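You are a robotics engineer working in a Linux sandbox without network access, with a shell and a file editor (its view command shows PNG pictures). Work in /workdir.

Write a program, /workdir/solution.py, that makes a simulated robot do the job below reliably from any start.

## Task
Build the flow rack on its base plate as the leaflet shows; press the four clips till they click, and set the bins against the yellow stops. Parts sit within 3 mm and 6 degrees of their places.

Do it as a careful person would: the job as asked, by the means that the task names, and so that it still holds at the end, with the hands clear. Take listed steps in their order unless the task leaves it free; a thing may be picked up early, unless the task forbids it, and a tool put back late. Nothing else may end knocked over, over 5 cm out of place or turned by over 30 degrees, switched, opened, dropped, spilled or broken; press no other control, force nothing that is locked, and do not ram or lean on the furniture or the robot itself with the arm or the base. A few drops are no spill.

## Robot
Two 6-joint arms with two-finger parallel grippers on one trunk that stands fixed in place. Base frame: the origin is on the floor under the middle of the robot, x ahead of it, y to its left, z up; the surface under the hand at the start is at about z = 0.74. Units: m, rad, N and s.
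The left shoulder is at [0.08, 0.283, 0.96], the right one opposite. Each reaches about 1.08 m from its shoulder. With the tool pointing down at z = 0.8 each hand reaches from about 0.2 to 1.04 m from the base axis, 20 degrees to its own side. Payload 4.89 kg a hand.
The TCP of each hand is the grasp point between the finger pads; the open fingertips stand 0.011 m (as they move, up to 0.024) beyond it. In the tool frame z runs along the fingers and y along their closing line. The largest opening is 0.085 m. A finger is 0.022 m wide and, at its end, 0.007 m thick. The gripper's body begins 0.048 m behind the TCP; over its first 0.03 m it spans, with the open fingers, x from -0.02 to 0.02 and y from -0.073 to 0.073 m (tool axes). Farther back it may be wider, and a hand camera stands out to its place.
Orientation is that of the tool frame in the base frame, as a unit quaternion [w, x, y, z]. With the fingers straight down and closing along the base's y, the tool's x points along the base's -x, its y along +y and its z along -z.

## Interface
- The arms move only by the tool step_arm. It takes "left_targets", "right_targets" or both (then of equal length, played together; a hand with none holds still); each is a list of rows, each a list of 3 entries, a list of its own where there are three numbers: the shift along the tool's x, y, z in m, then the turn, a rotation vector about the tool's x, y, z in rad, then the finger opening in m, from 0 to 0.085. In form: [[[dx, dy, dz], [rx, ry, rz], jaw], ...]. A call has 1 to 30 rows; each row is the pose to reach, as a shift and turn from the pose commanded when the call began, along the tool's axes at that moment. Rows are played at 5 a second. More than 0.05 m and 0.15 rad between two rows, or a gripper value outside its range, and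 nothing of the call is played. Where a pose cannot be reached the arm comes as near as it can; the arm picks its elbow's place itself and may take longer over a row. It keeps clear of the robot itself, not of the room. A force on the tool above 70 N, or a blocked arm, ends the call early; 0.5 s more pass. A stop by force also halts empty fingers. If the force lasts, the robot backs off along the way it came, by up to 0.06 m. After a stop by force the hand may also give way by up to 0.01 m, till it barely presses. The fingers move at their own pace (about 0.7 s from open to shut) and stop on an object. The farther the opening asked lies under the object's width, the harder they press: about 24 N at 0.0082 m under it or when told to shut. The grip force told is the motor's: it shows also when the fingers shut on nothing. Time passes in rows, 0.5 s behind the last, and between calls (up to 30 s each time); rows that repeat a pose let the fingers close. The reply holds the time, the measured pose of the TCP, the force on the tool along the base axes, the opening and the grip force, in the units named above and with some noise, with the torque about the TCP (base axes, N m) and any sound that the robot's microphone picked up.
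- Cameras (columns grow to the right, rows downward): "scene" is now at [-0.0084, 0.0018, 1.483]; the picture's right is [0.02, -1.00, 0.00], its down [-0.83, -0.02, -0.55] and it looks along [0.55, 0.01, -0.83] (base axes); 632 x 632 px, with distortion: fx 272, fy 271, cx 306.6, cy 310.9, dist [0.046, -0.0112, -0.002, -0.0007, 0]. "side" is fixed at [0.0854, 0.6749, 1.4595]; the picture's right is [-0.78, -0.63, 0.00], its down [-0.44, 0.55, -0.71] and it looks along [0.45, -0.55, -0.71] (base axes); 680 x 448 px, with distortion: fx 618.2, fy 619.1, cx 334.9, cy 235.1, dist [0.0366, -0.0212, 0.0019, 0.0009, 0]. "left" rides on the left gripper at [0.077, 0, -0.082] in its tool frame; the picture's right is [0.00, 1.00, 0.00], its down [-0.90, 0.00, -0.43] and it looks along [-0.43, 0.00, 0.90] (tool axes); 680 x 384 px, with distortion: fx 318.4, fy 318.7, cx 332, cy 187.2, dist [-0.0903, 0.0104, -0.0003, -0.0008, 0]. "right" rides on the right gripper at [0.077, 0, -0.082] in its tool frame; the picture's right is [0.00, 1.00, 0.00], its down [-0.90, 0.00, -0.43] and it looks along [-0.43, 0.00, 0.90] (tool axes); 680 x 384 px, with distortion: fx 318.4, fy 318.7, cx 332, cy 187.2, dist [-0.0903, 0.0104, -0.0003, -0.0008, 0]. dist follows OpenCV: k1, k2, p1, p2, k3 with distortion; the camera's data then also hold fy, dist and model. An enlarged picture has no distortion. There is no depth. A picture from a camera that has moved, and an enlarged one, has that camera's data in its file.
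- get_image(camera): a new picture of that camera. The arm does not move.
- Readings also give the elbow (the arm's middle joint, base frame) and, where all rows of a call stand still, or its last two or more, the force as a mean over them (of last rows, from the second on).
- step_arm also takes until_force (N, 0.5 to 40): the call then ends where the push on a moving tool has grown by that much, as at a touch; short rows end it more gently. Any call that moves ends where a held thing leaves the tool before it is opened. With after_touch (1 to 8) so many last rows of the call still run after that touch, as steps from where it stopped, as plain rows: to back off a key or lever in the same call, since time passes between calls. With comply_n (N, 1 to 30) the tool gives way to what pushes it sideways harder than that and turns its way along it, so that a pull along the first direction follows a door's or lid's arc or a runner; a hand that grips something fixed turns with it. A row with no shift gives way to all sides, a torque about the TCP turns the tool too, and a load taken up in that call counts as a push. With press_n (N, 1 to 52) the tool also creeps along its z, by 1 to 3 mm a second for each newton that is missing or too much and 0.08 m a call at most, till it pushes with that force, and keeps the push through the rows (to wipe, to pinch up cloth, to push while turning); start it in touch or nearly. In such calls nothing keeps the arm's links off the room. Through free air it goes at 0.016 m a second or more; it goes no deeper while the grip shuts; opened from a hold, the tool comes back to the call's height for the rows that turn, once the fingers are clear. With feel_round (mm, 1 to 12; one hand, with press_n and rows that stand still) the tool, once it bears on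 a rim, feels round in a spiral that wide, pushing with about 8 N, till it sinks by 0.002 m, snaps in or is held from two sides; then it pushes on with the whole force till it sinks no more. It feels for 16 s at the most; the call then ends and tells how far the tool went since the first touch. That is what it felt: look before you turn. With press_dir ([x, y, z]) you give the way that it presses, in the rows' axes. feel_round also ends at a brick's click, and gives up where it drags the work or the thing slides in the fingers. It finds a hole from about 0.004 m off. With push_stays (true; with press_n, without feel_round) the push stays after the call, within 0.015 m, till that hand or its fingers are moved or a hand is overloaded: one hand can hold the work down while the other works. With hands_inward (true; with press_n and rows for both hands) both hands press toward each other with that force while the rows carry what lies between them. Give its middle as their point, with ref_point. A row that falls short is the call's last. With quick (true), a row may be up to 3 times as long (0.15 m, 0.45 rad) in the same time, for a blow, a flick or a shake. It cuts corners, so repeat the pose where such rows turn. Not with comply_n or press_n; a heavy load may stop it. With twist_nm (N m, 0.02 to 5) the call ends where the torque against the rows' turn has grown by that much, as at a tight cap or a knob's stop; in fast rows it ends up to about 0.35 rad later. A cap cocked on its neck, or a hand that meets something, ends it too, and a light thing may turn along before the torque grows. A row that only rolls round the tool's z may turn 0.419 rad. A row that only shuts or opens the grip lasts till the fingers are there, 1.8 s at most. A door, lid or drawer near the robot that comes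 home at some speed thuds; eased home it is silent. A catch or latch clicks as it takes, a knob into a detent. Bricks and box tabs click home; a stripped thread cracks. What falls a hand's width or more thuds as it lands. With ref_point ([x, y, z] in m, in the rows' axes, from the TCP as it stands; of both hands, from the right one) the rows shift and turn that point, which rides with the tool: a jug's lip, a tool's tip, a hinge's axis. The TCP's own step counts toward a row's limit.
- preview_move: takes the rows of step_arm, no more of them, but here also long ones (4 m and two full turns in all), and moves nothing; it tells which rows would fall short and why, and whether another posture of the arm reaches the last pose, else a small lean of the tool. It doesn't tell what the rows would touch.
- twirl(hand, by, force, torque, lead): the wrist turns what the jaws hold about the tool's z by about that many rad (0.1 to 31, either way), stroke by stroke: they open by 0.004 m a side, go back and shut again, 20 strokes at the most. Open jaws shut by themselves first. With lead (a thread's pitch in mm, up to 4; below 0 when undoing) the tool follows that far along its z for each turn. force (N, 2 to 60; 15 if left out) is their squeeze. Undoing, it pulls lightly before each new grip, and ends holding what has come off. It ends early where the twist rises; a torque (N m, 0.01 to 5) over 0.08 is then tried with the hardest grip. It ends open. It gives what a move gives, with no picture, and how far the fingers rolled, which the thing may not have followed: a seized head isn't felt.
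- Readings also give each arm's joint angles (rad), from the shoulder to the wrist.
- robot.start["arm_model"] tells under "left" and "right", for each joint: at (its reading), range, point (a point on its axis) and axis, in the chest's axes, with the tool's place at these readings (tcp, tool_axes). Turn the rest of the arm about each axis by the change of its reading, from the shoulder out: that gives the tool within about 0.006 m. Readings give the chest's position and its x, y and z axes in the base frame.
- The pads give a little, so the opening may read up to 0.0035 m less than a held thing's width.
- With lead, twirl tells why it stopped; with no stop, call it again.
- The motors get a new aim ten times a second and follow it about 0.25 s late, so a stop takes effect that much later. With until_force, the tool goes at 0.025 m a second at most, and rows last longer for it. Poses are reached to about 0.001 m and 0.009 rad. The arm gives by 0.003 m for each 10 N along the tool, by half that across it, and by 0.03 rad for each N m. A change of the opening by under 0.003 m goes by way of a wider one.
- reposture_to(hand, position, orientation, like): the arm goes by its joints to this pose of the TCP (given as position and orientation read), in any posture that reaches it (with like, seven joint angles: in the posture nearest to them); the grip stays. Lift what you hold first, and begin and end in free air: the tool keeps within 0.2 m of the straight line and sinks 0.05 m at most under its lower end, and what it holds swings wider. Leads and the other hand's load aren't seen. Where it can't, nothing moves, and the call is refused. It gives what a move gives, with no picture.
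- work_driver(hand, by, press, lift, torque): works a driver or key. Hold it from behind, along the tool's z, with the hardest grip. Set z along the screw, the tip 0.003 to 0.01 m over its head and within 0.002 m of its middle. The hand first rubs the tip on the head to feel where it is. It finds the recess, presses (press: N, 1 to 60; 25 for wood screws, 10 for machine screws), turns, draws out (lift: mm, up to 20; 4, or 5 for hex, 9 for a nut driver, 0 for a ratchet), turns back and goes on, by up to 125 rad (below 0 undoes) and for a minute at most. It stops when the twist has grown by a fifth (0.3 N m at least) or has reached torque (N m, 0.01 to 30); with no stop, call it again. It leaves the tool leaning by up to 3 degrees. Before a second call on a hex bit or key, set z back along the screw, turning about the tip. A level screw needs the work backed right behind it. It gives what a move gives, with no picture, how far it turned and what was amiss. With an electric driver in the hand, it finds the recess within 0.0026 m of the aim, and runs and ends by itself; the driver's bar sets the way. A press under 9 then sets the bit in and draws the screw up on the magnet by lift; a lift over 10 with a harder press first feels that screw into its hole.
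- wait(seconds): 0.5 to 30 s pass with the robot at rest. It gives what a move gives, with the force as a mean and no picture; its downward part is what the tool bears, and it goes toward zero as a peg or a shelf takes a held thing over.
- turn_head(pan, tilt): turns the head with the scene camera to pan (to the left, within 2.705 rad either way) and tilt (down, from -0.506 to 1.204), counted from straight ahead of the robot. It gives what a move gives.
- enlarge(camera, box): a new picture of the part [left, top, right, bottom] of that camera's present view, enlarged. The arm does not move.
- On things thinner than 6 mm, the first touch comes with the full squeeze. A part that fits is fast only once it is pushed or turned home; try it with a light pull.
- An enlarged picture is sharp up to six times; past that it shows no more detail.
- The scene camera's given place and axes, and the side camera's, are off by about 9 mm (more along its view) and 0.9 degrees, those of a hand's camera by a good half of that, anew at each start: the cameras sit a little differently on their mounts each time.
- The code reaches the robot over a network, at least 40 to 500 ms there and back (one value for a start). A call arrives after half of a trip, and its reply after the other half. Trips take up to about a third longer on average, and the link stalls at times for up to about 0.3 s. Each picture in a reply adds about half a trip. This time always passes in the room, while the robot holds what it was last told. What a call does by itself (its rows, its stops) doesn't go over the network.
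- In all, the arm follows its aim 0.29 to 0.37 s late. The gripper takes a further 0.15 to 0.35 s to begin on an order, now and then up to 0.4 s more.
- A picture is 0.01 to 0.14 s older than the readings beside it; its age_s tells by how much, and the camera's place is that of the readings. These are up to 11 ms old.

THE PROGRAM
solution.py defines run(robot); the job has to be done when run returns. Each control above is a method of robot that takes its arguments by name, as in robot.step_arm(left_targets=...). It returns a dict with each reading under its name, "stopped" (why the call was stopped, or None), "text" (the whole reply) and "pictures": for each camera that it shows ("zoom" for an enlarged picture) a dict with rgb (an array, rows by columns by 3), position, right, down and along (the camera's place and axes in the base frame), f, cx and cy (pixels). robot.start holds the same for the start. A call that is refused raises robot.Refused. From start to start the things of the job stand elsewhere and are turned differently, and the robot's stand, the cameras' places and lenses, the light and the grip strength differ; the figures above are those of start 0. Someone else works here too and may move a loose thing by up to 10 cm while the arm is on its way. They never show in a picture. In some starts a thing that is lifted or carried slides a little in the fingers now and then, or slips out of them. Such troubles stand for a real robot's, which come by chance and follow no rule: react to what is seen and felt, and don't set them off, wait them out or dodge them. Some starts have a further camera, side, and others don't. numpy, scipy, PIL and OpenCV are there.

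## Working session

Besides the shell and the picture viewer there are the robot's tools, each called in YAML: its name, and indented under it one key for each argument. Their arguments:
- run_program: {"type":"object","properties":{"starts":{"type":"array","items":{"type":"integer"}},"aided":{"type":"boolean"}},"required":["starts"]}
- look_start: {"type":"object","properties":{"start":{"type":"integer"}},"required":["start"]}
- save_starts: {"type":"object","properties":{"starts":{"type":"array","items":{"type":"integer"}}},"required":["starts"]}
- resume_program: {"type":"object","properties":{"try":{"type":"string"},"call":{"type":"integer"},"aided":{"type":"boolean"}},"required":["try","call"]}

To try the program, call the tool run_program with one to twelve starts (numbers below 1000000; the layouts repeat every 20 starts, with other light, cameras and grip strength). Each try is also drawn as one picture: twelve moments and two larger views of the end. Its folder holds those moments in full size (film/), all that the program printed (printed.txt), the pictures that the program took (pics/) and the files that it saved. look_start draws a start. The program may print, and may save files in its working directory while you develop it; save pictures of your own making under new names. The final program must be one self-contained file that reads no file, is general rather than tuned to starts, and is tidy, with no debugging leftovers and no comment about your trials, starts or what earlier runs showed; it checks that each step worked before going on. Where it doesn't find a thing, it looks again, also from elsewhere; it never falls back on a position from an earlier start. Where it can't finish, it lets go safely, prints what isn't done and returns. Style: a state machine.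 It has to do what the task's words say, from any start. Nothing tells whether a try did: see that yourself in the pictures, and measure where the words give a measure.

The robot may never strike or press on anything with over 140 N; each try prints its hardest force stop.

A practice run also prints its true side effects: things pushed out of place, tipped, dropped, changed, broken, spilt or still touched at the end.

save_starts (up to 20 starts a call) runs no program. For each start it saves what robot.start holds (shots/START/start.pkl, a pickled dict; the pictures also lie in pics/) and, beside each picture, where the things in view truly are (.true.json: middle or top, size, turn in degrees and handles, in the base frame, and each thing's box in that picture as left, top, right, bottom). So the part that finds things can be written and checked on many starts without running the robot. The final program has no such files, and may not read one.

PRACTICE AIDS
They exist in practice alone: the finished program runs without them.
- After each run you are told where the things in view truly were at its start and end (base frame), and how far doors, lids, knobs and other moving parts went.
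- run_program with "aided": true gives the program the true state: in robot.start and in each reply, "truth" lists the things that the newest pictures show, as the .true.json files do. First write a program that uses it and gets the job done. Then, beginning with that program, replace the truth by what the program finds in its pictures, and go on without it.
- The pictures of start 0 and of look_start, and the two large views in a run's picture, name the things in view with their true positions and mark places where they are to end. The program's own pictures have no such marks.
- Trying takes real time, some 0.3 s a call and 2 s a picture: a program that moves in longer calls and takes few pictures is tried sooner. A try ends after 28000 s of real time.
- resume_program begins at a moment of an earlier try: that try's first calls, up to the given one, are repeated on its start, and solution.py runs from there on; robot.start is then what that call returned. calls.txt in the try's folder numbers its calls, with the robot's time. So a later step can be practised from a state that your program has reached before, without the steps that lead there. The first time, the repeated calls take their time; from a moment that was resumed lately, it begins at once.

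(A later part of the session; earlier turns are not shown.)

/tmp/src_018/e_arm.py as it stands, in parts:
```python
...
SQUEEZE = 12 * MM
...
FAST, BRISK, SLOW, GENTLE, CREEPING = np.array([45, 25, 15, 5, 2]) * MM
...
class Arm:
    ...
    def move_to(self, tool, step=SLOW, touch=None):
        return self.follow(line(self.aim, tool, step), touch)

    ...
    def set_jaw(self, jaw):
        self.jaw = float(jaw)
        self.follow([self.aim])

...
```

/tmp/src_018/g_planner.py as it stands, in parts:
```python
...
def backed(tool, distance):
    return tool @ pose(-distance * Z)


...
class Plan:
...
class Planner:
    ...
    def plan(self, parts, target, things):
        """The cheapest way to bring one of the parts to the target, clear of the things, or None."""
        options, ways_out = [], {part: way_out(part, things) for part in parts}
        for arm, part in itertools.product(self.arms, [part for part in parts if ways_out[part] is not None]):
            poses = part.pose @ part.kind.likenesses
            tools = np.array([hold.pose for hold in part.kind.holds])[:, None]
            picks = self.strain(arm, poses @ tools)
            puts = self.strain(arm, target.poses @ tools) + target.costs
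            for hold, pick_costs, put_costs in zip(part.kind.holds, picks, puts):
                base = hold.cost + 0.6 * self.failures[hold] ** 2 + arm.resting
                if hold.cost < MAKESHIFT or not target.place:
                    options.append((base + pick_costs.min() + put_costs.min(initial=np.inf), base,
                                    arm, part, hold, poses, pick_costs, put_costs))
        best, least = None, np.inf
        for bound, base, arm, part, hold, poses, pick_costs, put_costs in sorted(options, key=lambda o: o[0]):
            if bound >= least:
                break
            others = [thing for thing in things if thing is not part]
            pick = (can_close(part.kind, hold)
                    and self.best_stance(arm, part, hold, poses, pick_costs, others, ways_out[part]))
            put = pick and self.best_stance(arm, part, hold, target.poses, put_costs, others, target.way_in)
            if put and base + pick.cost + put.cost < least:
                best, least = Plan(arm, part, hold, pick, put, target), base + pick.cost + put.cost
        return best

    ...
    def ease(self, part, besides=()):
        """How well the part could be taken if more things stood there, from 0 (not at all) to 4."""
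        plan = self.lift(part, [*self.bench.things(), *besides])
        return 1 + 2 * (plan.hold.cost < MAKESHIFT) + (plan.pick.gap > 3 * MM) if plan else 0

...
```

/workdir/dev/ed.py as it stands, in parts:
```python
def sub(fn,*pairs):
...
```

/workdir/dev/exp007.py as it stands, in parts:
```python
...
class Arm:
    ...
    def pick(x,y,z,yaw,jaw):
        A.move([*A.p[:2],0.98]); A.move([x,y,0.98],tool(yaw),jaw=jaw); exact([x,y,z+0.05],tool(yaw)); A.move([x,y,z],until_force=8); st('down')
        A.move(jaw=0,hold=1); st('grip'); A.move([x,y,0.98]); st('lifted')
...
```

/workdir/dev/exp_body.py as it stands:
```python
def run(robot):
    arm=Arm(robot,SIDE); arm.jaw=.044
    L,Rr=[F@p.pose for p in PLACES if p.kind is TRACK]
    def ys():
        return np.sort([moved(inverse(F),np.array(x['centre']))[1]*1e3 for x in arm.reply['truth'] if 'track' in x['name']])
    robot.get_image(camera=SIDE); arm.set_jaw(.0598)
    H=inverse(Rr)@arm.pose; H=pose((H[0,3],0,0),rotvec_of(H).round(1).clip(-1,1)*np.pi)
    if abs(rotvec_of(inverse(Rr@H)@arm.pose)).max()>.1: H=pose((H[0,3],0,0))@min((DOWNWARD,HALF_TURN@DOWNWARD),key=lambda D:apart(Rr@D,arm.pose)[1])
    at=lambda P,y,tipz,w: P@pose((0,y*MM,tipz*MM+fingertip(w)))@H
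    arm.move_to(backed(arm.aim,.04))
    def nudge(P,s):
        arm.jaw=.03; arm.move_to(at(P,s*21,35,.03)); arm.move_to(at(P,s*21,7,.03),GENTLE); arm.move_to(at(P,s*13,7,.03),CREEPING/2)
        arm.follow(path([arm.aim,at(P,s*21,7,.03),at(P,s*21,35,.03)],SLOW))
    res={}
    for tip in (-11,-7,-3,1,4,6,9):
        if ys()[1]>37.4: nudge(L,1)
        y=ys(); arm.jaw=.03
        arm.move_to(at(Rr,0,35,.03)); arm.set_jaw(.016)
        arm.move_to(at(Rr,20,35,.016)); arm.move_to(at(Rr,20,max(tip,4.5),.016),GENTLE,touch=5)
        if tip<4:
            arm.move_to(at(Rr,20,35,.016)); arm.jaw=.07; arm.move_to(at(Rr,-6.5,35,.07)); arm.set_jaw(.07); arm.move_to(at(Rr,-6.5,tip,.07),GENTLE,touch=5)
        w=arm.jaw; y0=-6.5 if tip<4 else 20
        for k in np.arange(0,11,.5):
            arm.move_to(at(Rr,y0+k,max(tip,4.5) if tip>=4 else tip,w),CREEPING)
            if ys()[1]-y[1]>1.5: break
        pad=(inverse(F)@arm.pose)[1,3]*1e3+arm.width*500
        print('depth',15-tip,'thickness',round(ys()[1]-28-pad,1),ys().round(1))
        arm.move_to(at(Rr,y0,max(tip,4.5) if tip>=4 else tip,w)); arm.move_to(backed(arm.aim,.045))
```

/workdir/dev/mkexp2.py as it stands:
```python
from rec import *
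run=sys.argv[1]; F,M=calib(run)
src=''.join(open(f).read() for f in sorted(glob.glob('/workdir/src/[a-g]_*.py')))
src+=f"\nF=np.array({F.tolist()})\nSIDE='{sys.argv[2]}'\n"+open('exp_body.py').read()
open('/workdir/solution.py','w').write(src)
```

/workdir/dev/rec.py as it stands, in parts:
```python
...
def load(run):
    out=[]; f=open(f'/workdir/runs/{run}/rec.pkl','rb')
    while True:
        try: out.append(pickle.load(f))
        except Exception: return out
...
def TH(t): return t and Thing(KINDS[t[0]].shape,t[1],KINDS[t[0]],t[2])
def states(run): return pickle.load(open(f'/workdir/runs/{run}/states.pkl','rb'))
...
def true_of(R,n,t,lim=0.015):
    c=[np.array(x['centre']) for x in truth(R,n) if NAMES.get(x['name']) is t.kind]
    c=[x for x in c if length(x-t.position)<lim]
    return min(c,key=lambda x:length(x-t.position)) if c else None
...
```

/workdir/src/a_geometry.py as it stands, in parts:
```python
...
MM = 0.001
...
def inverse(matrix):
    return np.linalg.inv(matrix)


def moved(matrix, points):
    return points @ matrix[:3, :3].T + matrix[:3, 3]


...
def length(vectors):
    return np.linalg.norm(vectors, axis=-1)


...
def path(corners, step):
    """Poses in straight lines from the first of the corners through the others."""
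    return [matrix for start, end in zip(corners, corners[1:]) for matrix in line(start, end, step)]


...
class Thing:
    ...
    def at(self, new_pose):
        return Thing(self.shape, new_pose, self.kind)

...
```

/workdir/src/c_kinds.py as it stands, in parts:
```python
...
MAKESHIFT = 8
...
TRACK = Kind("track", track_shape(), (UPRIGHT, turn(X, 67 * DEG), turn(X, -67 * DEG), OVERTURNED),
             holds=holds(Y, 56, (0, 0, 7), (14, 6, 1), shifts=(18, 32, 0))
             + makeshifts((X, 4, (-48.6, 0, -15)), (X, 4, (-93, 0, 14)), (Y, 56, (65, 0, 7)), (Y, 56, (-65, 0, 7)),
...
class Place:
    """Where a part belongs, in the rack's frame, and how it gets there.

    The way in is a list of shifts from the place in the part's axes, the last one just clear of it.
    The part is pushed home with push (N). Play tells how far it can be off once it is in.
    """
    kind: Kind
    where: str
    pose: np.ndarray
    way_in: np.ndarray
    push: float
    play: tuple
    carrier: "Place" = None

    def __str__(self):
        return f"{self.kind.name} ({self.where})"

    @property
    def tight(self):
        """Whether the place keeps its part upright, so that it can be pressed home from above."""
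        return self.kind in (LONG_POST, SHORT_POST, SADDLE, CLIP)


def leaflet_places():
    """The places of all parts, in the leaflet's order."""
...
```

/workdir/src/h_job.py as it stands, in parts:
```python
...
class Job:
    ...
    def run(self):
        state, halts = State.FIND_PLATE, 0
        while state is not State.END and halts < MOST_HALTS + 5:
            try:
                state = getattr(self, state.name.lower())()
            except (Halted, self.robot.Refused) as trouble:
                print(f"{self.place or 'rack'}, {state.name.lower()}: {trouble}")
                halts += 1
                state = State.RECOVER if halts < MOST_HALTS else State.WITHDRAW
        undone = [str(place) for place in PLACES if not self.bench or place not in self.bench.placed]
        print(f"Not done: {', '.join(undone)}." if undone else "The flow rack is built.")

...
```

resume_program:
  try: "023_start57"
  call: 410
  aided: true

```text
start 57: the program ran to its end; ended at 1212 s after 180 calls; force stops 0; side effects: none; picture: runs/025_start57/film.png
truly, at the start (base frame, m): long cream post middle [0.274, -0.108, 0.787], turned 170.0 degrees; black pipe saddle middle [0.262, 0.104, 0.762], turned -179.0 degrees; long cream post middle [0.341, -0.115, 0.787], turned 20.0 degrees; black pipe saddle middle [0.251, -0.275, 0.762], turned -122.0 degrees; short blue post middle [0.386, 0.251, 0.775], turned -13.0 degrees; black pipe saddle middle [0.251, 0.18, 0.762], turned -87.0 degrees; short blue post middle [0.22, -0.044, 0.775], turned -60.0 degrees; black pipe saddle middle [0.225, -0.167, 0.762], turned 116.0 degrees; grey pipe rail middle [0.486, 0.17, 0.76], turned 0.0 degrees; grey pipe rail middle [0.496, -0.029, 0.762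], turned 106.0 degrees; white glide track middle [0.515, 0.242, 0.759], turned -91.0 degrees; small red bin middle [0.333, 0.15, 0.761], turned -170.0 degrees; white glide track middle [0.495, -0.24, 0.759], turned -93.0 degrees; small yellow bin middle [0.341, -0.208, 0.761], turned 0.0 degrees; green sign middle [0.256, 0.01, 0.766], turned -90.0 degrees; steel pipe clip middle [0.354, 0.046, 0.753], turned 24.0 degrees
truly, at the end (base frame, m): long cream post middle [0.561, -0.075, 0.795], turned -169.0 degrees; black pipe saddle middle [0.561, 0.095, 0.845], turned 90.0 degrees; long cream post middle [0.561, 0.095, 0.795], turned 55.0 degrees; black pipe saddle middle [0.432, -0.075, 0.82], turned -90.0 degrees; short blue post middle [0.431, 0.095, 0.783], turned -42.0 degrees; black pipe saddle middle [0.561, -0.075, 0.845], turned -90.0 degrees; short blue post middle [0.431, -0.075, 0.783], turned -69.0 degrees; black pipe saddle middle [0.432, 0.095, 0.82], turned 90.0 degrees; grey pipe rail middle [0.432, 0.009, 0.836], turned 90.0 degrees; grey pipe rail middle [0.561, 0.01, 0.861], turned 90.0 degrees; white glide track middle [0.493, -0.027, 0.862], turned -90.0 degrees; small red bin middle [0.333, 0.15, 0.761], turned -170.0 degrees; white glide track middle [0.493, 0.04, 0.862], turned -90.0 degrees; small yellow bin middle [0.341, -0.208, 0.761], turned 0.0 degrees; green sign middle [0.256, 0.01, 0.766], turned -90.0 degrees; steel pipe clip middle [0.561, 0.095, 0.866], turned -90.0 degrees
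depth 26 thickness 13.1 [-35.9  38.1]
depth 22 thickness 13.6 [-36.9  38.1]
depth 18 thickness 13.8 [-36.9  39.1]
depth 14 thickness 13.6 [-36.9  39.1]
depth 11 thickness 13.2 [-36.9  39.1]
depth 9 thickness 12.7 [-36.9  38.1]
depth 6 thickness 8.1 [-36.9  37.1]
```

```bash
cd /workdir/dev; python3 - <<'E'
s=open('exp_body.py').read()
i=s.index("    for tip in (-11")
s=s[:i]+'''    for rep in range(8):
        for name,tip,steps in (('mid',1,(.0598,)),('mid+',1,(.0614,)),('11',4,(.0598,)),('11+',4,(.0614,))):
            y=ys()
            if y[1]>37.4: nudge(L,1)
            w,off=.056,0
            arm.jaw=.0598; dy=y[0]+36.5
            arm.move_to(at(Rr,off+dy,35,w)); arm.move_to(at(Rr,off+dy,tip,w),GENTLE,touch=5); arm.set_jaw(max(w-SQUEEZE,0))
            arm.move_to(at(Rr,.7,tip+8,w),GENTLE); arm.move_to(at(Rr,.7,tip-15,w),CREEPING,touch=6)
            y0=ys()
            for j in steps: arm.set_jaw(j)
            arm.move_to(backed(arm.aim,.045)); y2=ys()
            res.setdefault(name,[]).append(f"g{y0[1]-y0[0]-56:.0f} {(y2-y0).round().astype(int)}")
    for v in res: print(v,*res[v],sep=' | ')
'''
open('exp_body.py','w').write(s)
E
OMP_NUM_THREADS=1 python3 mkexp2.py 023_start57 right
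```

```text
(no output)
```

resume_program:
  try: "023_start57"
  call: 410
  aided: true

```text
start 57: the program ran to its end; ended at 1500 s after 287 calls; force stops 0; side effects: none; picture: runs/026_start57/film.png
truly, at the start (base frame, m): long cream post middle [0.274, -0.108, 0.787], turned 170.0 degrees; black pipe saddle middle [0.262, 0.104, 0.762], turned -179.0 degrees; long cream post middle [0.341, -0.115, 0.787], turned 20.0 degrees; black pipe saddle middle [0.251, -0.275, 0.762], turned -122.0 degrees; short blue post middle [0.386, 0.251, 0.775], turned -13.0 degrees; black pipe saddle middle [0.251, 0.18, 0.762], turned -87.0 degrees; short blue post middle [0.22, -0.044, 0.775], turned -60.0 degrees; black pipe saddle middle [0.225, -0.167, 0.762], turned 116.0 degrees; grey pipe rail middle [0.486, 0.17, 0.76], turned 0.0 degrees; grey pipe rail middle [0.496, -0.029, 0.762], turned 106.0 degrees; white glide track middle [0.515, 0.242, 0.759], turned -91.0 degrees; small red bin middle [0.333, 0.15, 0.761], turned -170.0 degrees; white glide track middle [0.495, -0.24, 0.759], turned -93.0 degrees; small yellow bin middle [0.341, -0.208, 0.761], turned 0.0 degrees; green sign middle [0.256, 0.01, 0.766], turned -90.0 degrees; steel pipe clip middle [0.354, 0.046, 0.753], turned 24.0 degrees
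truly, at the end (base frame, m): long cream post middle [0.561, -0.075, 0.795], turned -170.0 degrees; black pipe saddle middle [0.561, 0.095, 0.845], turned 90.0 degrees; long cream post middle [0.561, 0.095, 0.795], turned 56.0 degrees; black pipe saddle middle [0.432, -0.075, 0.82], turned -90.0 degrees; short blue post middle [0.431, 0.095, 0.783], turned -42.0 degrees; black pipe saddle middle [0.561, -0.075, 0.845], turned -90.0 degrees; short blue post middle [0.431, -0.075, 0.783], turned -69.0 degrees; black pipe saddle middle [0.432, 0.095, 0.82], turned 90.0 degrees; grey pipe rail middle [0.432, 0.009, 0.836], turned 90.0 degrees; grey pipe rail middle [0.562, 0.01, 0.861], turned 90.0 degrees; white glide track middle [0.494, -0.026, 0.862], turned -90.0 degrees; small red bin middle [0.333, 0.15, 0.761], turned -170.0 degrees; white glide track middle [0.494, 0.047, 0.862], turned -90.0 degrees; small yellow bin middle [0.341, -0.208, 0.761], turned 0.0 degrees; green sign middle [0.256, 0.01, 0.766], turned -90.0 degrees; steel pipe clip middle [0.561, 0.095, 0.866], turned -89.0 degrees
mid | g16 [0 4] | g16 [0 0] | g17 [0 0] | g17 [0 0] | g16 [0 3] | g17 [0 4] | g16 [0 0] | g16 [0 3]
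mid+ | g17 [0 3] | g16 [0 1] | g17 [0 0] | g17 [0 3] | g17 [0 0] | g16 [0 3] | g17 [0 2] | g17 [0 0]
11 | g17 [0 2] | g17 [0 0] | g17 [0 0] | g16 [0 0] | g17 [0 1] | g17 [0 0] | g17 [0 2] | g17 [0 0]
11+ | g16 [0 0] | g17 [0 2] | g17 [0 2] | g17 [0 0] | g16 [0 0] | g17 [0 0] | g17 [0 2] | g17 [0 0]
```

```bash
cd /workdir/dev; cat > tslide.py <<'E'
from rec import *
N=0
for run in sys.argv[1:]:
    R=load(run); S=states(run); out=[]
    for k,(nm,a,b) in enumerate(S):
        if nm=='carry' and a['load']:
            N+=1
            if S[k+1][0]!='align': out.append(f"OUT:{a['load'][0]}"); continue
            t=TH(a['load']); n=S[k+1][2]['n']; tr=true_of(R,n,t.at(b['tool']@t.pose),.04)
            if tr is None: continue
            d=(moved(inverse(b['tool']),tr)-t.position)*1e3
            if length(d)>2.5: out.append(f"{a['load'][0]}{d.round().astype(int)}")
    print(run,*out)
print(N)
E
OMP_NUM_THREADS=1 python3 tslide.py $(cd ../runs; ls -d 015_* 018_* 023_* | grep -v "015_start22")
```

```text
015_start25
015_start28 saddle[1 0 6]
015_start32 OUT:cream post
015_start33
015_start36
015_start37
015_start38
018_start41 cream post[-1  0  3] cream post[-1  0  3] clip[-1  0  5] OUT:track yellow bin[-1  0  3]
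018_start43
018_start48 OUT:blue post blue post[-1  0  3] rail[-1  0  4]
018_start51
018_start52 blue post[-8 -1 29] track[ 2  0 -1] OUT:red bin
018_start53
018_start54
018_start55 rail[0 0 4]
023_start56
023_start57
023_start59
353
```

```bash
cd /workdir/dev; cat > /tmp/e.py <<'E'
import sys; sys.path.insert(0,'/workdir/dev')
from ed import sub
sub('c_kinds.py','(14, 6, 1), shifts','(14, 6, 0), shifts')
sub('g_planner.py','''    @property
    def hands(self):''','''    @property
    def cramped(self):
        """Whether fingers that spring wider than they are told, as they may in letting go, would hit a thing."""
        return self.gap < 3 * MM

    @property
    def hands(self):''',
'''            if put and base + pick.cost + put.cost < least:
                best, least = Plan(arm, part, hold, pick, put, target), base + pick.cost + put.cost
''','''            if put and (cost := base + pick.cost + put.cost + 3 * put.cramped) < least:
                best, least = Plan(arm, part, hold, pick, put, target), cost
''','''1 + 2 * (plan.hold.cost < MAKESHIFT) + (plan.pick.gap > 3 * MM) if plan''','''2 + 2 * (plan.hold.cost < MAKESHIFT) - plan.pick.cramped if plan''')
E
python3 /tmp/e.py; cd ..; cat src/d_vision.py
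```

```text
# ------------------------------------------------------------------------------------------ vision

COLOURS = ("black", "blue", "green", "grey", "red", "steel", "yellow")
DIRECTIONS = 8
MARGIN = 100
PATCH = 0.06
ON_LEVEL = (0.02, 0.02, 0, 0, 0, 0.3)


def ramp(values, low, high):
    return np.clip((values - low) / (high - low), 0, 1)


def sampled(image, pixels):
    """The image's values at pixels, an array of rows by columns by 2."""
    return cv2.remap(image, pixels.astype(np.float32), None, cv2.INTER_LINEAR)


class View:
    """A picture without distortion, with its camera's pose and the fingers that stand in it.

    The mount is how the camera truly sits against the pose that is told for it.
    """

    def __init__(self, picture, camera_pose, fingers=(), mount=np.eye(4)):
        self.rgb = cv2.GaussianBlur(picture["rgb"].astype(np.float32), (0, 0), 0.8)
        self.focal = picture["f"]
        self.centre = np.array([picture["cx"], picture["cy"]]) - 0.5
        self.size = np.array(self.rgb.shape[1::-1])
        self.told_pose = camera_pose
        self.pose = camera_pose @ mount
        self.fingers = list(fingers)
        self.coarse = {}
        self.slopes = [cv2.Scharr(self.rgb, -1, *order, scale=1 / 32) for order in ((1, 0), (0, 1))]

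    @property
    def eye(self):
        return self.pose[:3, 3]

    def project(self, points):
        local = (points - self.eye) @ self.pose[:3, :3]
        return self.centre + self.focal * local[..., :2] / np.maximum(local[..., 2:], MM)

    def point_at(self, pixel, height):
        """The point at this height that the pixel shows."""
        ray = turned(self.pose, np.append((pixel - self.centre) / self.focal, 1))
        return self.eye + ray * (height - self.eye[2]) / ray[2]

    def scale(self, point):
        """Pixels per metre at the point."""
        return self.focal / max((point - self.eye) @ self.pose[:3, 2], 0.03)

    @cached_property
    def colours(self):
        """For each colour, a picture of how well it matches; the blue table sets the balance."""
        red, green, blue = self.rgb.transpose(2, 0, 1)
        table = (blue > 1.5 * red) & (green > 1.3 * red) & (blue > green) & (blue < 1.45 * green)
        if table.mean() > 0.01:
            gain = np.array([0.53, 1, 1.32]) / np.median(self.rgb[table], 0)
        else:
            gain = 1 / 120
        balanced = (self.rgb * gain + 0.02).astype(np.float32)
        red, green, blue = balanced.transpose(2, 0, 1)
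        warmth, coolness, value = red / green, blue / green, balanced.max(2)
        paleness = balanced.min(2) / value
        violet = coolness + 0.7 * np.maximum(warmth, 0.53)
        grey = ramp(paleness, 0.6, 0.75) * ramp(value, 0.5, 0.7)
        return {"grey": grey, "steel": grey,
                "blue": ramp(violet, 1.77, 1.89) * ramp(warmth, 1.1, 0.95) * ramp(value, 0.25, 0.4),
                "black": ramp(value, 0.8, 0.6) * ramp(warmth, 1.5, 1.25) * ramp(coolness, 0.6, 0.8),
                "red": ramp(warmth, 1.2, 1.5) * ramp(coolness, 0.45, 0.65),
                "yellow": ramp(coolness, 0.88, 0.72) * ramp(warmth, 0.82, 0.95) * ramp(warmth, 1.9, 1.6),
                "green": ramp(warmth, 0.85, 0.72) * ramp(coolness, 1.05, 0.92)}

    @cached_property
    def layers(self):
        """Pictures of the edge strength in each direction, then those of the colours."""
        dx, dy = self.slopes
        xx, yy, xy = (dx * dx).sum(2), (dy * dy).sum(2), (dx * dy).sum(2)
        angle = 0.5 * np.arctan2(2 * xy, xx - yy)
        size = np.maximum(np.sqrt(xx + yy) - 1.5, 0)
        edges = [size / (size + 6) * np.cos(angle - k * np.pi / DIRECTIONS) ** 8 for k in range(DIRECTIONS)]
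        return edges + [self.colours[name] for name in COLOURS]

    def coarse_layers(self, shrink):
        """The layers made smaller, with widened edges and a margin."""
        if shrink not in self.coarse:
            spread = np.ones((2 * int(1.4 * shrink + 0.5) + 1,) * 2)
            layers = [cv2.dilate(layer, spread) for layer in self.layers[:DIRECTIONS]]
            layers = [cv2.resize(layer, None, fx=1 / shrink, fy=1 / shrink, interpolation=cv2.INTER_AREA)
                      for layer in layers + self.layers[DIRECTIONS:]]
            self.coarse[shrink] = np.pad((255 * np.array(layers)).astype(np.uint8),
                                         ((0, 0), (MARGIN, MARGIN), (MARGIN, MARGIN)), constant_values=90)
        return self.coarse[shrink]

    def colour_at(self, points, colour):
        return sampled(self.colours[colour], self.project(points)[None])[0]

    def shows(self, points, blockers=()):
        """Whether each point is in the picture and not behind the fingers or a blocker."""
        pixels = self.project(points)
        seen = ((pixels > 3) & (pixels < self.size - 4)).all(1)
        rays = unit(points - self.eye)
        for blocker in [*self.fingers, *blockers]:
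            near = seen & (length(np.cross(rays, blocker.position - self.eye)) < blocker.shape.radius)
            if near.any():
                seen[near] = ~blocker.hides(points[near] - 4 * MM * rays[near], self.eye, 0.7 * MM)
        return seen

    def edge_matches(self, thing, chosen, reach):
        """For chosen edge points of the thing: the nearby edge pixel, its normal and its strength."""
        points, directions = (values[chosen] for values in thing.shape.edges[:2])
        pixels = self.project(moved(thing.pose, points))
        along = unit(self.project(moved(thing.pose, points + MM * directions)) - pixels)
        normals = along[:, ::-1] * (1, -1)
        steps = np.arange(-np.ceil(reach) - 1, np.ceil(reach) + 2)
        lines = pixels[:, None] + steps[:, None] * normals[:, None]
        slopes = np.stack([sampled(slope, lines) for slope in self.slopes], -1)
        across = length(np.einsum("nscd,nd->nsc", slopes, normals))
        askew = length(np.einsum("nscd,nd->nsc", slopes, along))
        clean = np.maximum(across - 1.5 * askew - 0.5, 0)[:, 1:-1]
        before, here, after = across[:, :-2], across[:, 1:-1], across[:, 2:]
        strength = clean / (clean + 4) * ((here >= before) & (here > after))
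        best = np.argmax(strength * np.exp(-0.5 * (steps[1:-1] / reach) ** 2), 1)
        index = np.arange(len(best)), best
        fraction = 0.5 * (after - before)[index] / np.maximum((2 * here - before - after)[index], 1e-3)
        offsets = steps[1:-1][best] + np.clip(fraction, -0.5, 0.5)
        return pixels + offsets[:, None] * normals, normals, strength[index]


@lru_cache(maxsize=20000)
def facing(shape, eye):
    """Indices of the shape's edge points, of its outline and of its skin points seen from the eye."""
    eye = np.array(eye)
    points, _, first, second = shape.edges
    fronts = [np.sum((eye - points) * normals, 1) > 0 for normals in (first, second)]
    on_outline = fronts[0] != fronts[1]
    creased = fronts[0] & fronts[1] & (np.sum(first * second, 1) < 0.8)
    edges = np.flatnonzero(on_outline | creased)
    edges = edges[~shape.hides(points[edges], eye, -0.05 * MM)]
    points, normals, colours = shape.skin
    squareness = np.sum(unit(eye - points) * normals, 1)
    lots = np.arange(len(points)) * 0.618034 % 1
    skin = np.concatenate([thinned(np.flatnonzero((squareness > lots) & (colours == colour)), 90)
                           for colour in COLOURS])
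    skin = skin[~shape.hides(points[skin], eye, -0.05 * MM)]
    return edges, edges[on_outline[edges]], skin


def without_gloss(shape_pose, shape, skin):
    """The skin points that show their colour: level black mirrors the lamps, steep steel the table."""
    _, normals, colours = shape.skin
    level = normals[skin] @ shape_pose[2, :3] > 0.93
    return skin[colours[skin] != np.where(level, "black", "steel")]


def seen_edges(view, thing, blockers):
    edges = facing(thing.shape, tuple(moved(inverse(thing.pose), view.eye).round(3)))[0]
    return edges[view.shows(moved(thing.pose, thing.shape.edges[0][edges]), blockers)]


def edge_misfit(view, thing_pose, points, targets, normals):
    """How far, in pixels, the model's edge points lie off the picture's edges."""
    return np.sum((view.project(moved(thing_pose, points)) - targets) * normals, 1)


def fit(thing, views, freedom, blockers=(), reaches=(4, 2.5, 1.5, 1), axes=np.eye(4)):
    """The thing moved so that its edges meet those in the views.

    Freedom tells how far it may be off in each of the three shifts and three turns about the axes.
    Edges are sought within each of the reaches (mm) in turn.
    """
    free = np.flatnonzero(freedom)
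    basis = np.diag(np.array(freedom, float))[free]
    change = np.zeros(len(free))
    for reach in reaches:
        now = thing.at(nudged(thing.pose, change @ basis, axes))
        matches = []
        for view in views:
            chosen = seen_edges(view, now, blockers)
            if len(chosen) > 10:
                pixels = max(reach * MM * view.scale(now.position), 1.5)
                matches.append((view, pixels, thing.shape.edges[0][chosen],
                                *view.edge_matches(now, chosen, pixels)))
        for _ in range(3):
            poses = [nudged(thing.pose, (change + step) @ basis, axes)
                     for step in [0, *1e-3 * np.eye(len(free))]]
            normal_matrix, pull = 4 * np.eye(len(free)), -4 * change
            for view, pixels, points, targets, normals, strength in matches:
                misfit, *others = [edge_misfit(view, p, points, targets, normals) for p in poses]
                slopes = (np.array(others) - misfit) / 1e-3
                weights = strength ** 2 / (1 + (misfit / (0.4 * pixels)) ** 2)
                normal_matrix += (slopes * weights) @ slopes.T
                pull -= (slopes * weights) @ misfit
            change = change + np.linalg.solve(normal_matrix, pull)
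    return thing.at(nudged(thing.pose, change @ basis, axes))


def coverage(thing, views, blockers=()):
    """The share of the thing that lies in sight in at least one of the views."""
    points = moved(thing.pose, thinned(thing.shape.skin[0], 60))
    return np.any([view.shows(points, blockers) for view in views], 0).mean()


def rated(thing, views, blockers=(), tolerance=MM):
    """The thing with its score: from 0 to 1, how well its outline and colours agree with the views."""
    shape = thing.shape
    strengths, matches = [np.zeros(8)], {}
    for view in views:
        _, outline, skin = facing(shape, tuple(moved(inverse(thing.pose), view.eye).round(3)))
        seen = outline[view.shows(moved(thing.pose, shape.edges[0][outline]), blockers)]
        if len(seen) < 10:
            continue
        pixels = max(tolerance * view.scale(thing.position), 2)
        targets, normals, strength = view.edge_matches(thing, seen, pixels)
        misfit = edge_misfit(view, thing.pose, shape.edges[0][seen], targets, normals)
        strengths.append(np.minimum(1.6 * strength, 1) * np.exp(-(misfit / pixels) ** 2))
        skin = without_gloss(thing.pose, shape, skin)
        points, paints = moved(thing.pose, shape.skin[0][skin]), shape.skin[2][skin]
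        shown = view.shows(points, blockers)
        for paint in set(paints[shown]):
            matches.setdefault(paint, [1, 1]).extend(view.colour_at(points[shown & (paints == paint)], paint))
    colours = np.prod([ramp(np.mean(values), -0.1, 0.75) for values in matches.values()])
    return Thing(shape, thing.pose, thing.kind, float(np.concatenate(strengths).mean() * colours))


def slide_model(view, thing, headings, reach):
    """The thing at the heading and the place within reach where it best meets a coarse picture."""
    shape = thing.shape
    cell = max(1.2 * MM, shape.radius / 65, reach / 45)
    shrink = max(round(2 * cell * view.scale(thing.position)) / 2, 1)
    half = min(int(reach * view.scale(thing.position) / shrink) + 1, MARGIN // 2 - 1)
    layers = view.coarse_layers(shrink)
    windows = np.lib.stride_tricks.sliding_window_view(layers, (2 * half + 1,) * 2, axis=(1, 2))

    def response(layer, pixels):
        corners = np.round((pixels + 0.5) / shrink - 0.5).astype(int) + MARGIN - half
        columns, rows = np.clip(corners, 0, np.array(windows.shape[2:0:-1]) - 1).T
        return (windows[layer, rows, columns].sum(0, dtype=np.uint16) / 255 + 0.8) / (len(pixels) + 1)

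    best = thing.at(thing.pose)
    for heading in headings:
        trial = nudged(thing.pose, heading * np.eye(6)[5])
        _, outline, skin = facing(shape, tuple((moved(inverse(trial), view.eye) / 0.03).round() * 0.03))
        outline, skin = thinned(outline, 120), thinned(without_gloss(trial, shape, skin), 40)
        scores = response(DIRECTIONS + np.searchsorted(COLOURS, shape.skin[2][skin]),
                          view.project(moved(trial, shape.skin[0][skin])))
        if scores.max() < 0.2:
            break
        if scores.max() < max(best.score, 0.5):
            continue
        points, directions = (values[outline] for values in shape.edges[:2])
        pixels = view.project(moved(trial, points))
        along = view.project(moved(trial, points + MM * directions)) - pixels
        layer = np.round(np.arctan2(-along[:, 0], along[:, 1]) * DIRECTIONS / np.pi).astype(int)
        scores = np.minimum(1.15 * scores, 1) * response(layer % DIRECTIONS, pixels)
        if scores.max() > best.score:
            shift = (np.array(np.unravel_index(scores.argmax(), scores.shape))[::-1] - half) * shrink
            trial[:3, 3] = view.point_at(view.project(thing.position) + shift, thing.position[2])
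            best = Thing(shape, trial, thing.kind, scores.max())
    return best


def search_patch(views, guess, reach=0.65 * PATCH):
    """Rough finds, each with its view, of a thing tilted like the guess, near it and at any heading."""
    kind = guess.kind
    step = min(15 * DEG, max(7 * MM / guess.shape.radius, 3 * DEG))
    up = turned(inverse(guess.pose), Z)
    alike = np.sum(kind.likenesses[:, :3, :3] @ up @ up > 0.999)
    showing = [view for view in views if view.shows(guess.position[None])[0]]
    showing.sort(key=lambda view: np.abs(view.project(guess.position) / view.size - 0.5).max())
    for view in showing[:2]:
        rough = slide_model(view, guess, np.arange(0, 2 * np.pi / alike, step), reach)
        if rough.score > 0.25:
            yield slide_model(view, rough, np.linspace(-step, step, 7), 10 * MM), view


def undrawn(view, things):
    """A picture that is 0 along the edges that the things account for, and 1 elsewhere."""
    picture = np.ones(view.rgb.shape[:2], np.float32)
    for thing in things:
        strokes = np.stack(edge_strokes(view, thing, seen_edges(view, thing, set(things) - {thing})), 1)
        width = round(2.5 * MM * view.focal / length(thing.position - view.eye)) + 2
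        cv2.polylines(picture, strokes.round().astype(np.int32), False, 0, width)
    return picture


def own_evidence(thing, view, others):
    """From 0 to 1, how well the thing's edges show in their weakest direction, apart from the others' edges."""
    seen, pixels = seen_edges(view, thing, others), max(MM * view.scale(thing.position), 2)
    if len(seen) < 10:
        return 0.0
    targets, normals, strength = view.edge_matches(thing, seen, pixels)
    angles = np.arctan2(normals[:, 1], normals[:, 0]) - np.arange(DIRECTIONS)[:, None] * np.pi / DIRECTIONS
    weights = np.cos(angles) ** 8 * sampled(undrawn(view, others), targets[None]) / len(seen)
    return np.min((weights @ np.minimum(1.6 * strength, 1) + 0.008) / (weights.sum(1) + 0.02))


def strangeness(view, things, kind):
    """A picture of how much the things leave unexplained that could be a part of this kind."""
    outside = np.ones(view.rgb.shape[:2], np.float32)
    for thing in things:
        for _, corners in thing.shape.solids[thing.kind in (PLATE, None):]:
            outline = cv2.convexHull(view.project(moved(thing.pose, corners)).round().astype(np.int32))
            cv2.fillConvexPoly(outside, outline, 0.1 if thing.kind is LEAFLET else 0.4)
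    slope = length(np.concatenate(view.slopes, 2))
    sharp = ramp(slope - 1.3 * cv2.GaussianBlur(slope, (0, 0), 3), 0.5, 3)
    colour = kind.shape.solids[0][0]
    scale = view.focal / length(things[0].position - view.eye)
    coloured = np.maximum(view.colours[colour], 0.6 * (colour == "steel"))
    edges, area = (cv2.GaussianBlur(image * outside, (0, 0), 0.4 * min(kind.shape.radius, 0.05) * scale)
                   for image in (sharp * undrawn(view, things), coloured))
    return np.sqrt(edges * area * scale)


def edge_strokes(view, thing, chosen):
    """The pixels where the bits of edge round the chosen edge points begin, and those where they end."""
    points, directions = (values[chosen] for values in thing.shape.edges[:2])
    return [view.project(moved(thing.pose, points + way * thing.shape.spacing * directions)) for way in (-0.5, 0.5)]


def best_of(things):
    return max(things, key=lambda thing: thing.score)


def explained(thing, views, blockers):
    """The length of the pictures' edges that the thing accounts for, counting each edge pixel once."""
    total = 1e-9
    for view in views:
        seen, scale = seen_edges(view, thing, blockers), view.scale(thing.position)
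        if len(seen) > 10:
            pixels = max(0.5 * MM * scale, 1.2)
            targets, normals, strength = view.edge_matches(thing, seen, pixels)
            misfit = edge_misfit(view, thing.pose, thing.shape.edges[0][seen], targets, normals)
            strength *= np.exp(-(misfit / pixels) ** 2)
            ends = edge_strokes(view, thing, seen)
            strokes = targets + np.linspace(-0.5, 0.5, 25)[:, None, None] * (ends[1] - ends[0])
            canvas = np.zeros(view.size)
            np.maximum.at(canvas, tuple(np.clip(strokes.round(), 0, view.size - 1).astype(int).T),
                          strength[:, None])
            total += canvas.sum() / view.focal
    return total


def best_fit(guesses, views, freedom, blockers=(), **options):
    """Of the fits that start from each of the guesses, the one that agrees best with the views."""
    fits = [rated(fit(guess, views, freedom, blockers, **options), views, blockers) for guess in guesses]
    if len(fits) == 1:
        return fits[0]
    return max(fits, key=lambda thing: thing.score ** 0.3 * explained(thing, views, blockers))


def deviation(thing, wanted):
    """How far a part is from a pose, and by what angle, leaving out turns that make no difference."""
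    kind, step = thing.kind, inverse(wanted) @ thing.pose
    if kind.spin_axis is None:
        return length(step[:3, 3]), min(apart(twin, step)[1] for twin in kind.twins)
    return length(step[:3, 3]), np.arcsin(min(length(np.cross(turned(step, kind.spin_axis), kind.spin_axis)), 1))


def distinct(finds, count):
    """The best finds, leaving out those that repeat a better one."""
    kept = []
    for find in sorted(finds, key=lambda thing: -thing.score):
        if len(kept) < count and not any(np.less(deviation(find, other.pose), (8 * MM, 0.2)).all()
                                         for other in kept):
            kept.append(find)
    return kept


def camera_pose_of(picture):
    axes = np.column_stack([picture[name] for name in ("right", "down", "along")])
    return pose(picture["position"], rotvec_of(axes))


def enlarged(robot, camera, camera_pose, points):
    """An enlarged picture from the camera that takes in the points, as far as its view goes."""
    lens = robot.start["pictures"][camera]
    size = np.array(lens["rgb"].shape[1::-1])
    local = moved(inverse(camera_pose), points)
    pixels = (lens["cx"], lens["cy"]) + lens["f"] * local[:, :2] / np.maximum(local[:, 2:], 0.02)
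    low = np.clip(pixels.min(0), 0, size - 60)
    high = np.clip(pixels.max(0), low + 60, size)
    return robot.enlarge(camera=camera, box=[int(edge) for edge in (*low, *high)])["pictures"]["zoom"]


def around(points, margin):
    """The points, each moved by the margin to four sides."""
    return (np.reshape(points, (-1, 1, 3)) + margin * np.array([X, -X, Y, -Y])).reshape(-1, 3)
```

```bash
cd /workdir; python3 - <<'E'
import sys; sys.path.insert(0,'/workdir/dev')
from ed import sub
sub('h_job.py','except (Halted, self.robot.Refused) as trouble:','except Exception as trouble:  # Whatever stops a step, the hands have to end safe.')
E
./build.sh; awk 'length>120{print FILENAME": "FNR": "length}' solution.py; python3 -m pyflakes solution.py 2>&1 | head; python3 - <<'E'
import re,ast
s=open('/workdir/solution.py').read(); t=ast.parse(s)
names=[n.name for n in ast.walk(t) if isinstance(n,(ast.FunctionDef,ast.ClassDef))]+[x.id for n in t.body if isinstance(n,ast.Assign) for tg in n.targets for x in ast.walk(tg) if isinstance(x,ast.Name)]
print([n for n in names if len(re.findall(r'\b'+n+r'\b',s))<2 and n.upper() not in s])
E
./build.sh dev; cd dev; for i in 0 2 4 6 8; do OMP_NUM_THREADS=1 python3 fake.py $i & OMP_NUM_THREADS=1 python3 fake.py $((i+10)); wait; done
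```

```text
2239 solution.py
python3.13: No module named pyflakes
['__str__']
2362 solution.py
END None sign 19 435.8 10 deep 0.232
0 aside rail for saddle (back left)
0 aside clip for clip (front right)
END None sign 19 479.0 13 deep 0.195
2 aside rail for saddle (back right)
END None sign 19 461.0 9 deep 0.206
END None sign 19 421.6 14 deep 0.065
END None sign 19 407.2 6 deep 0.247
END None sign 19 464.4 10 deep 0.215
END None sign 19 432.2 9 deep 0.262
16 aside clip for clip (front right)
END None sign 19 460.4 12 deep 0.27
END None sign 19 423.4 8 deep 0.065
8 aside track for rail (back)
8 aside clip for clip (front right)
END None sign 19 474.8 64 deep 0.23
```

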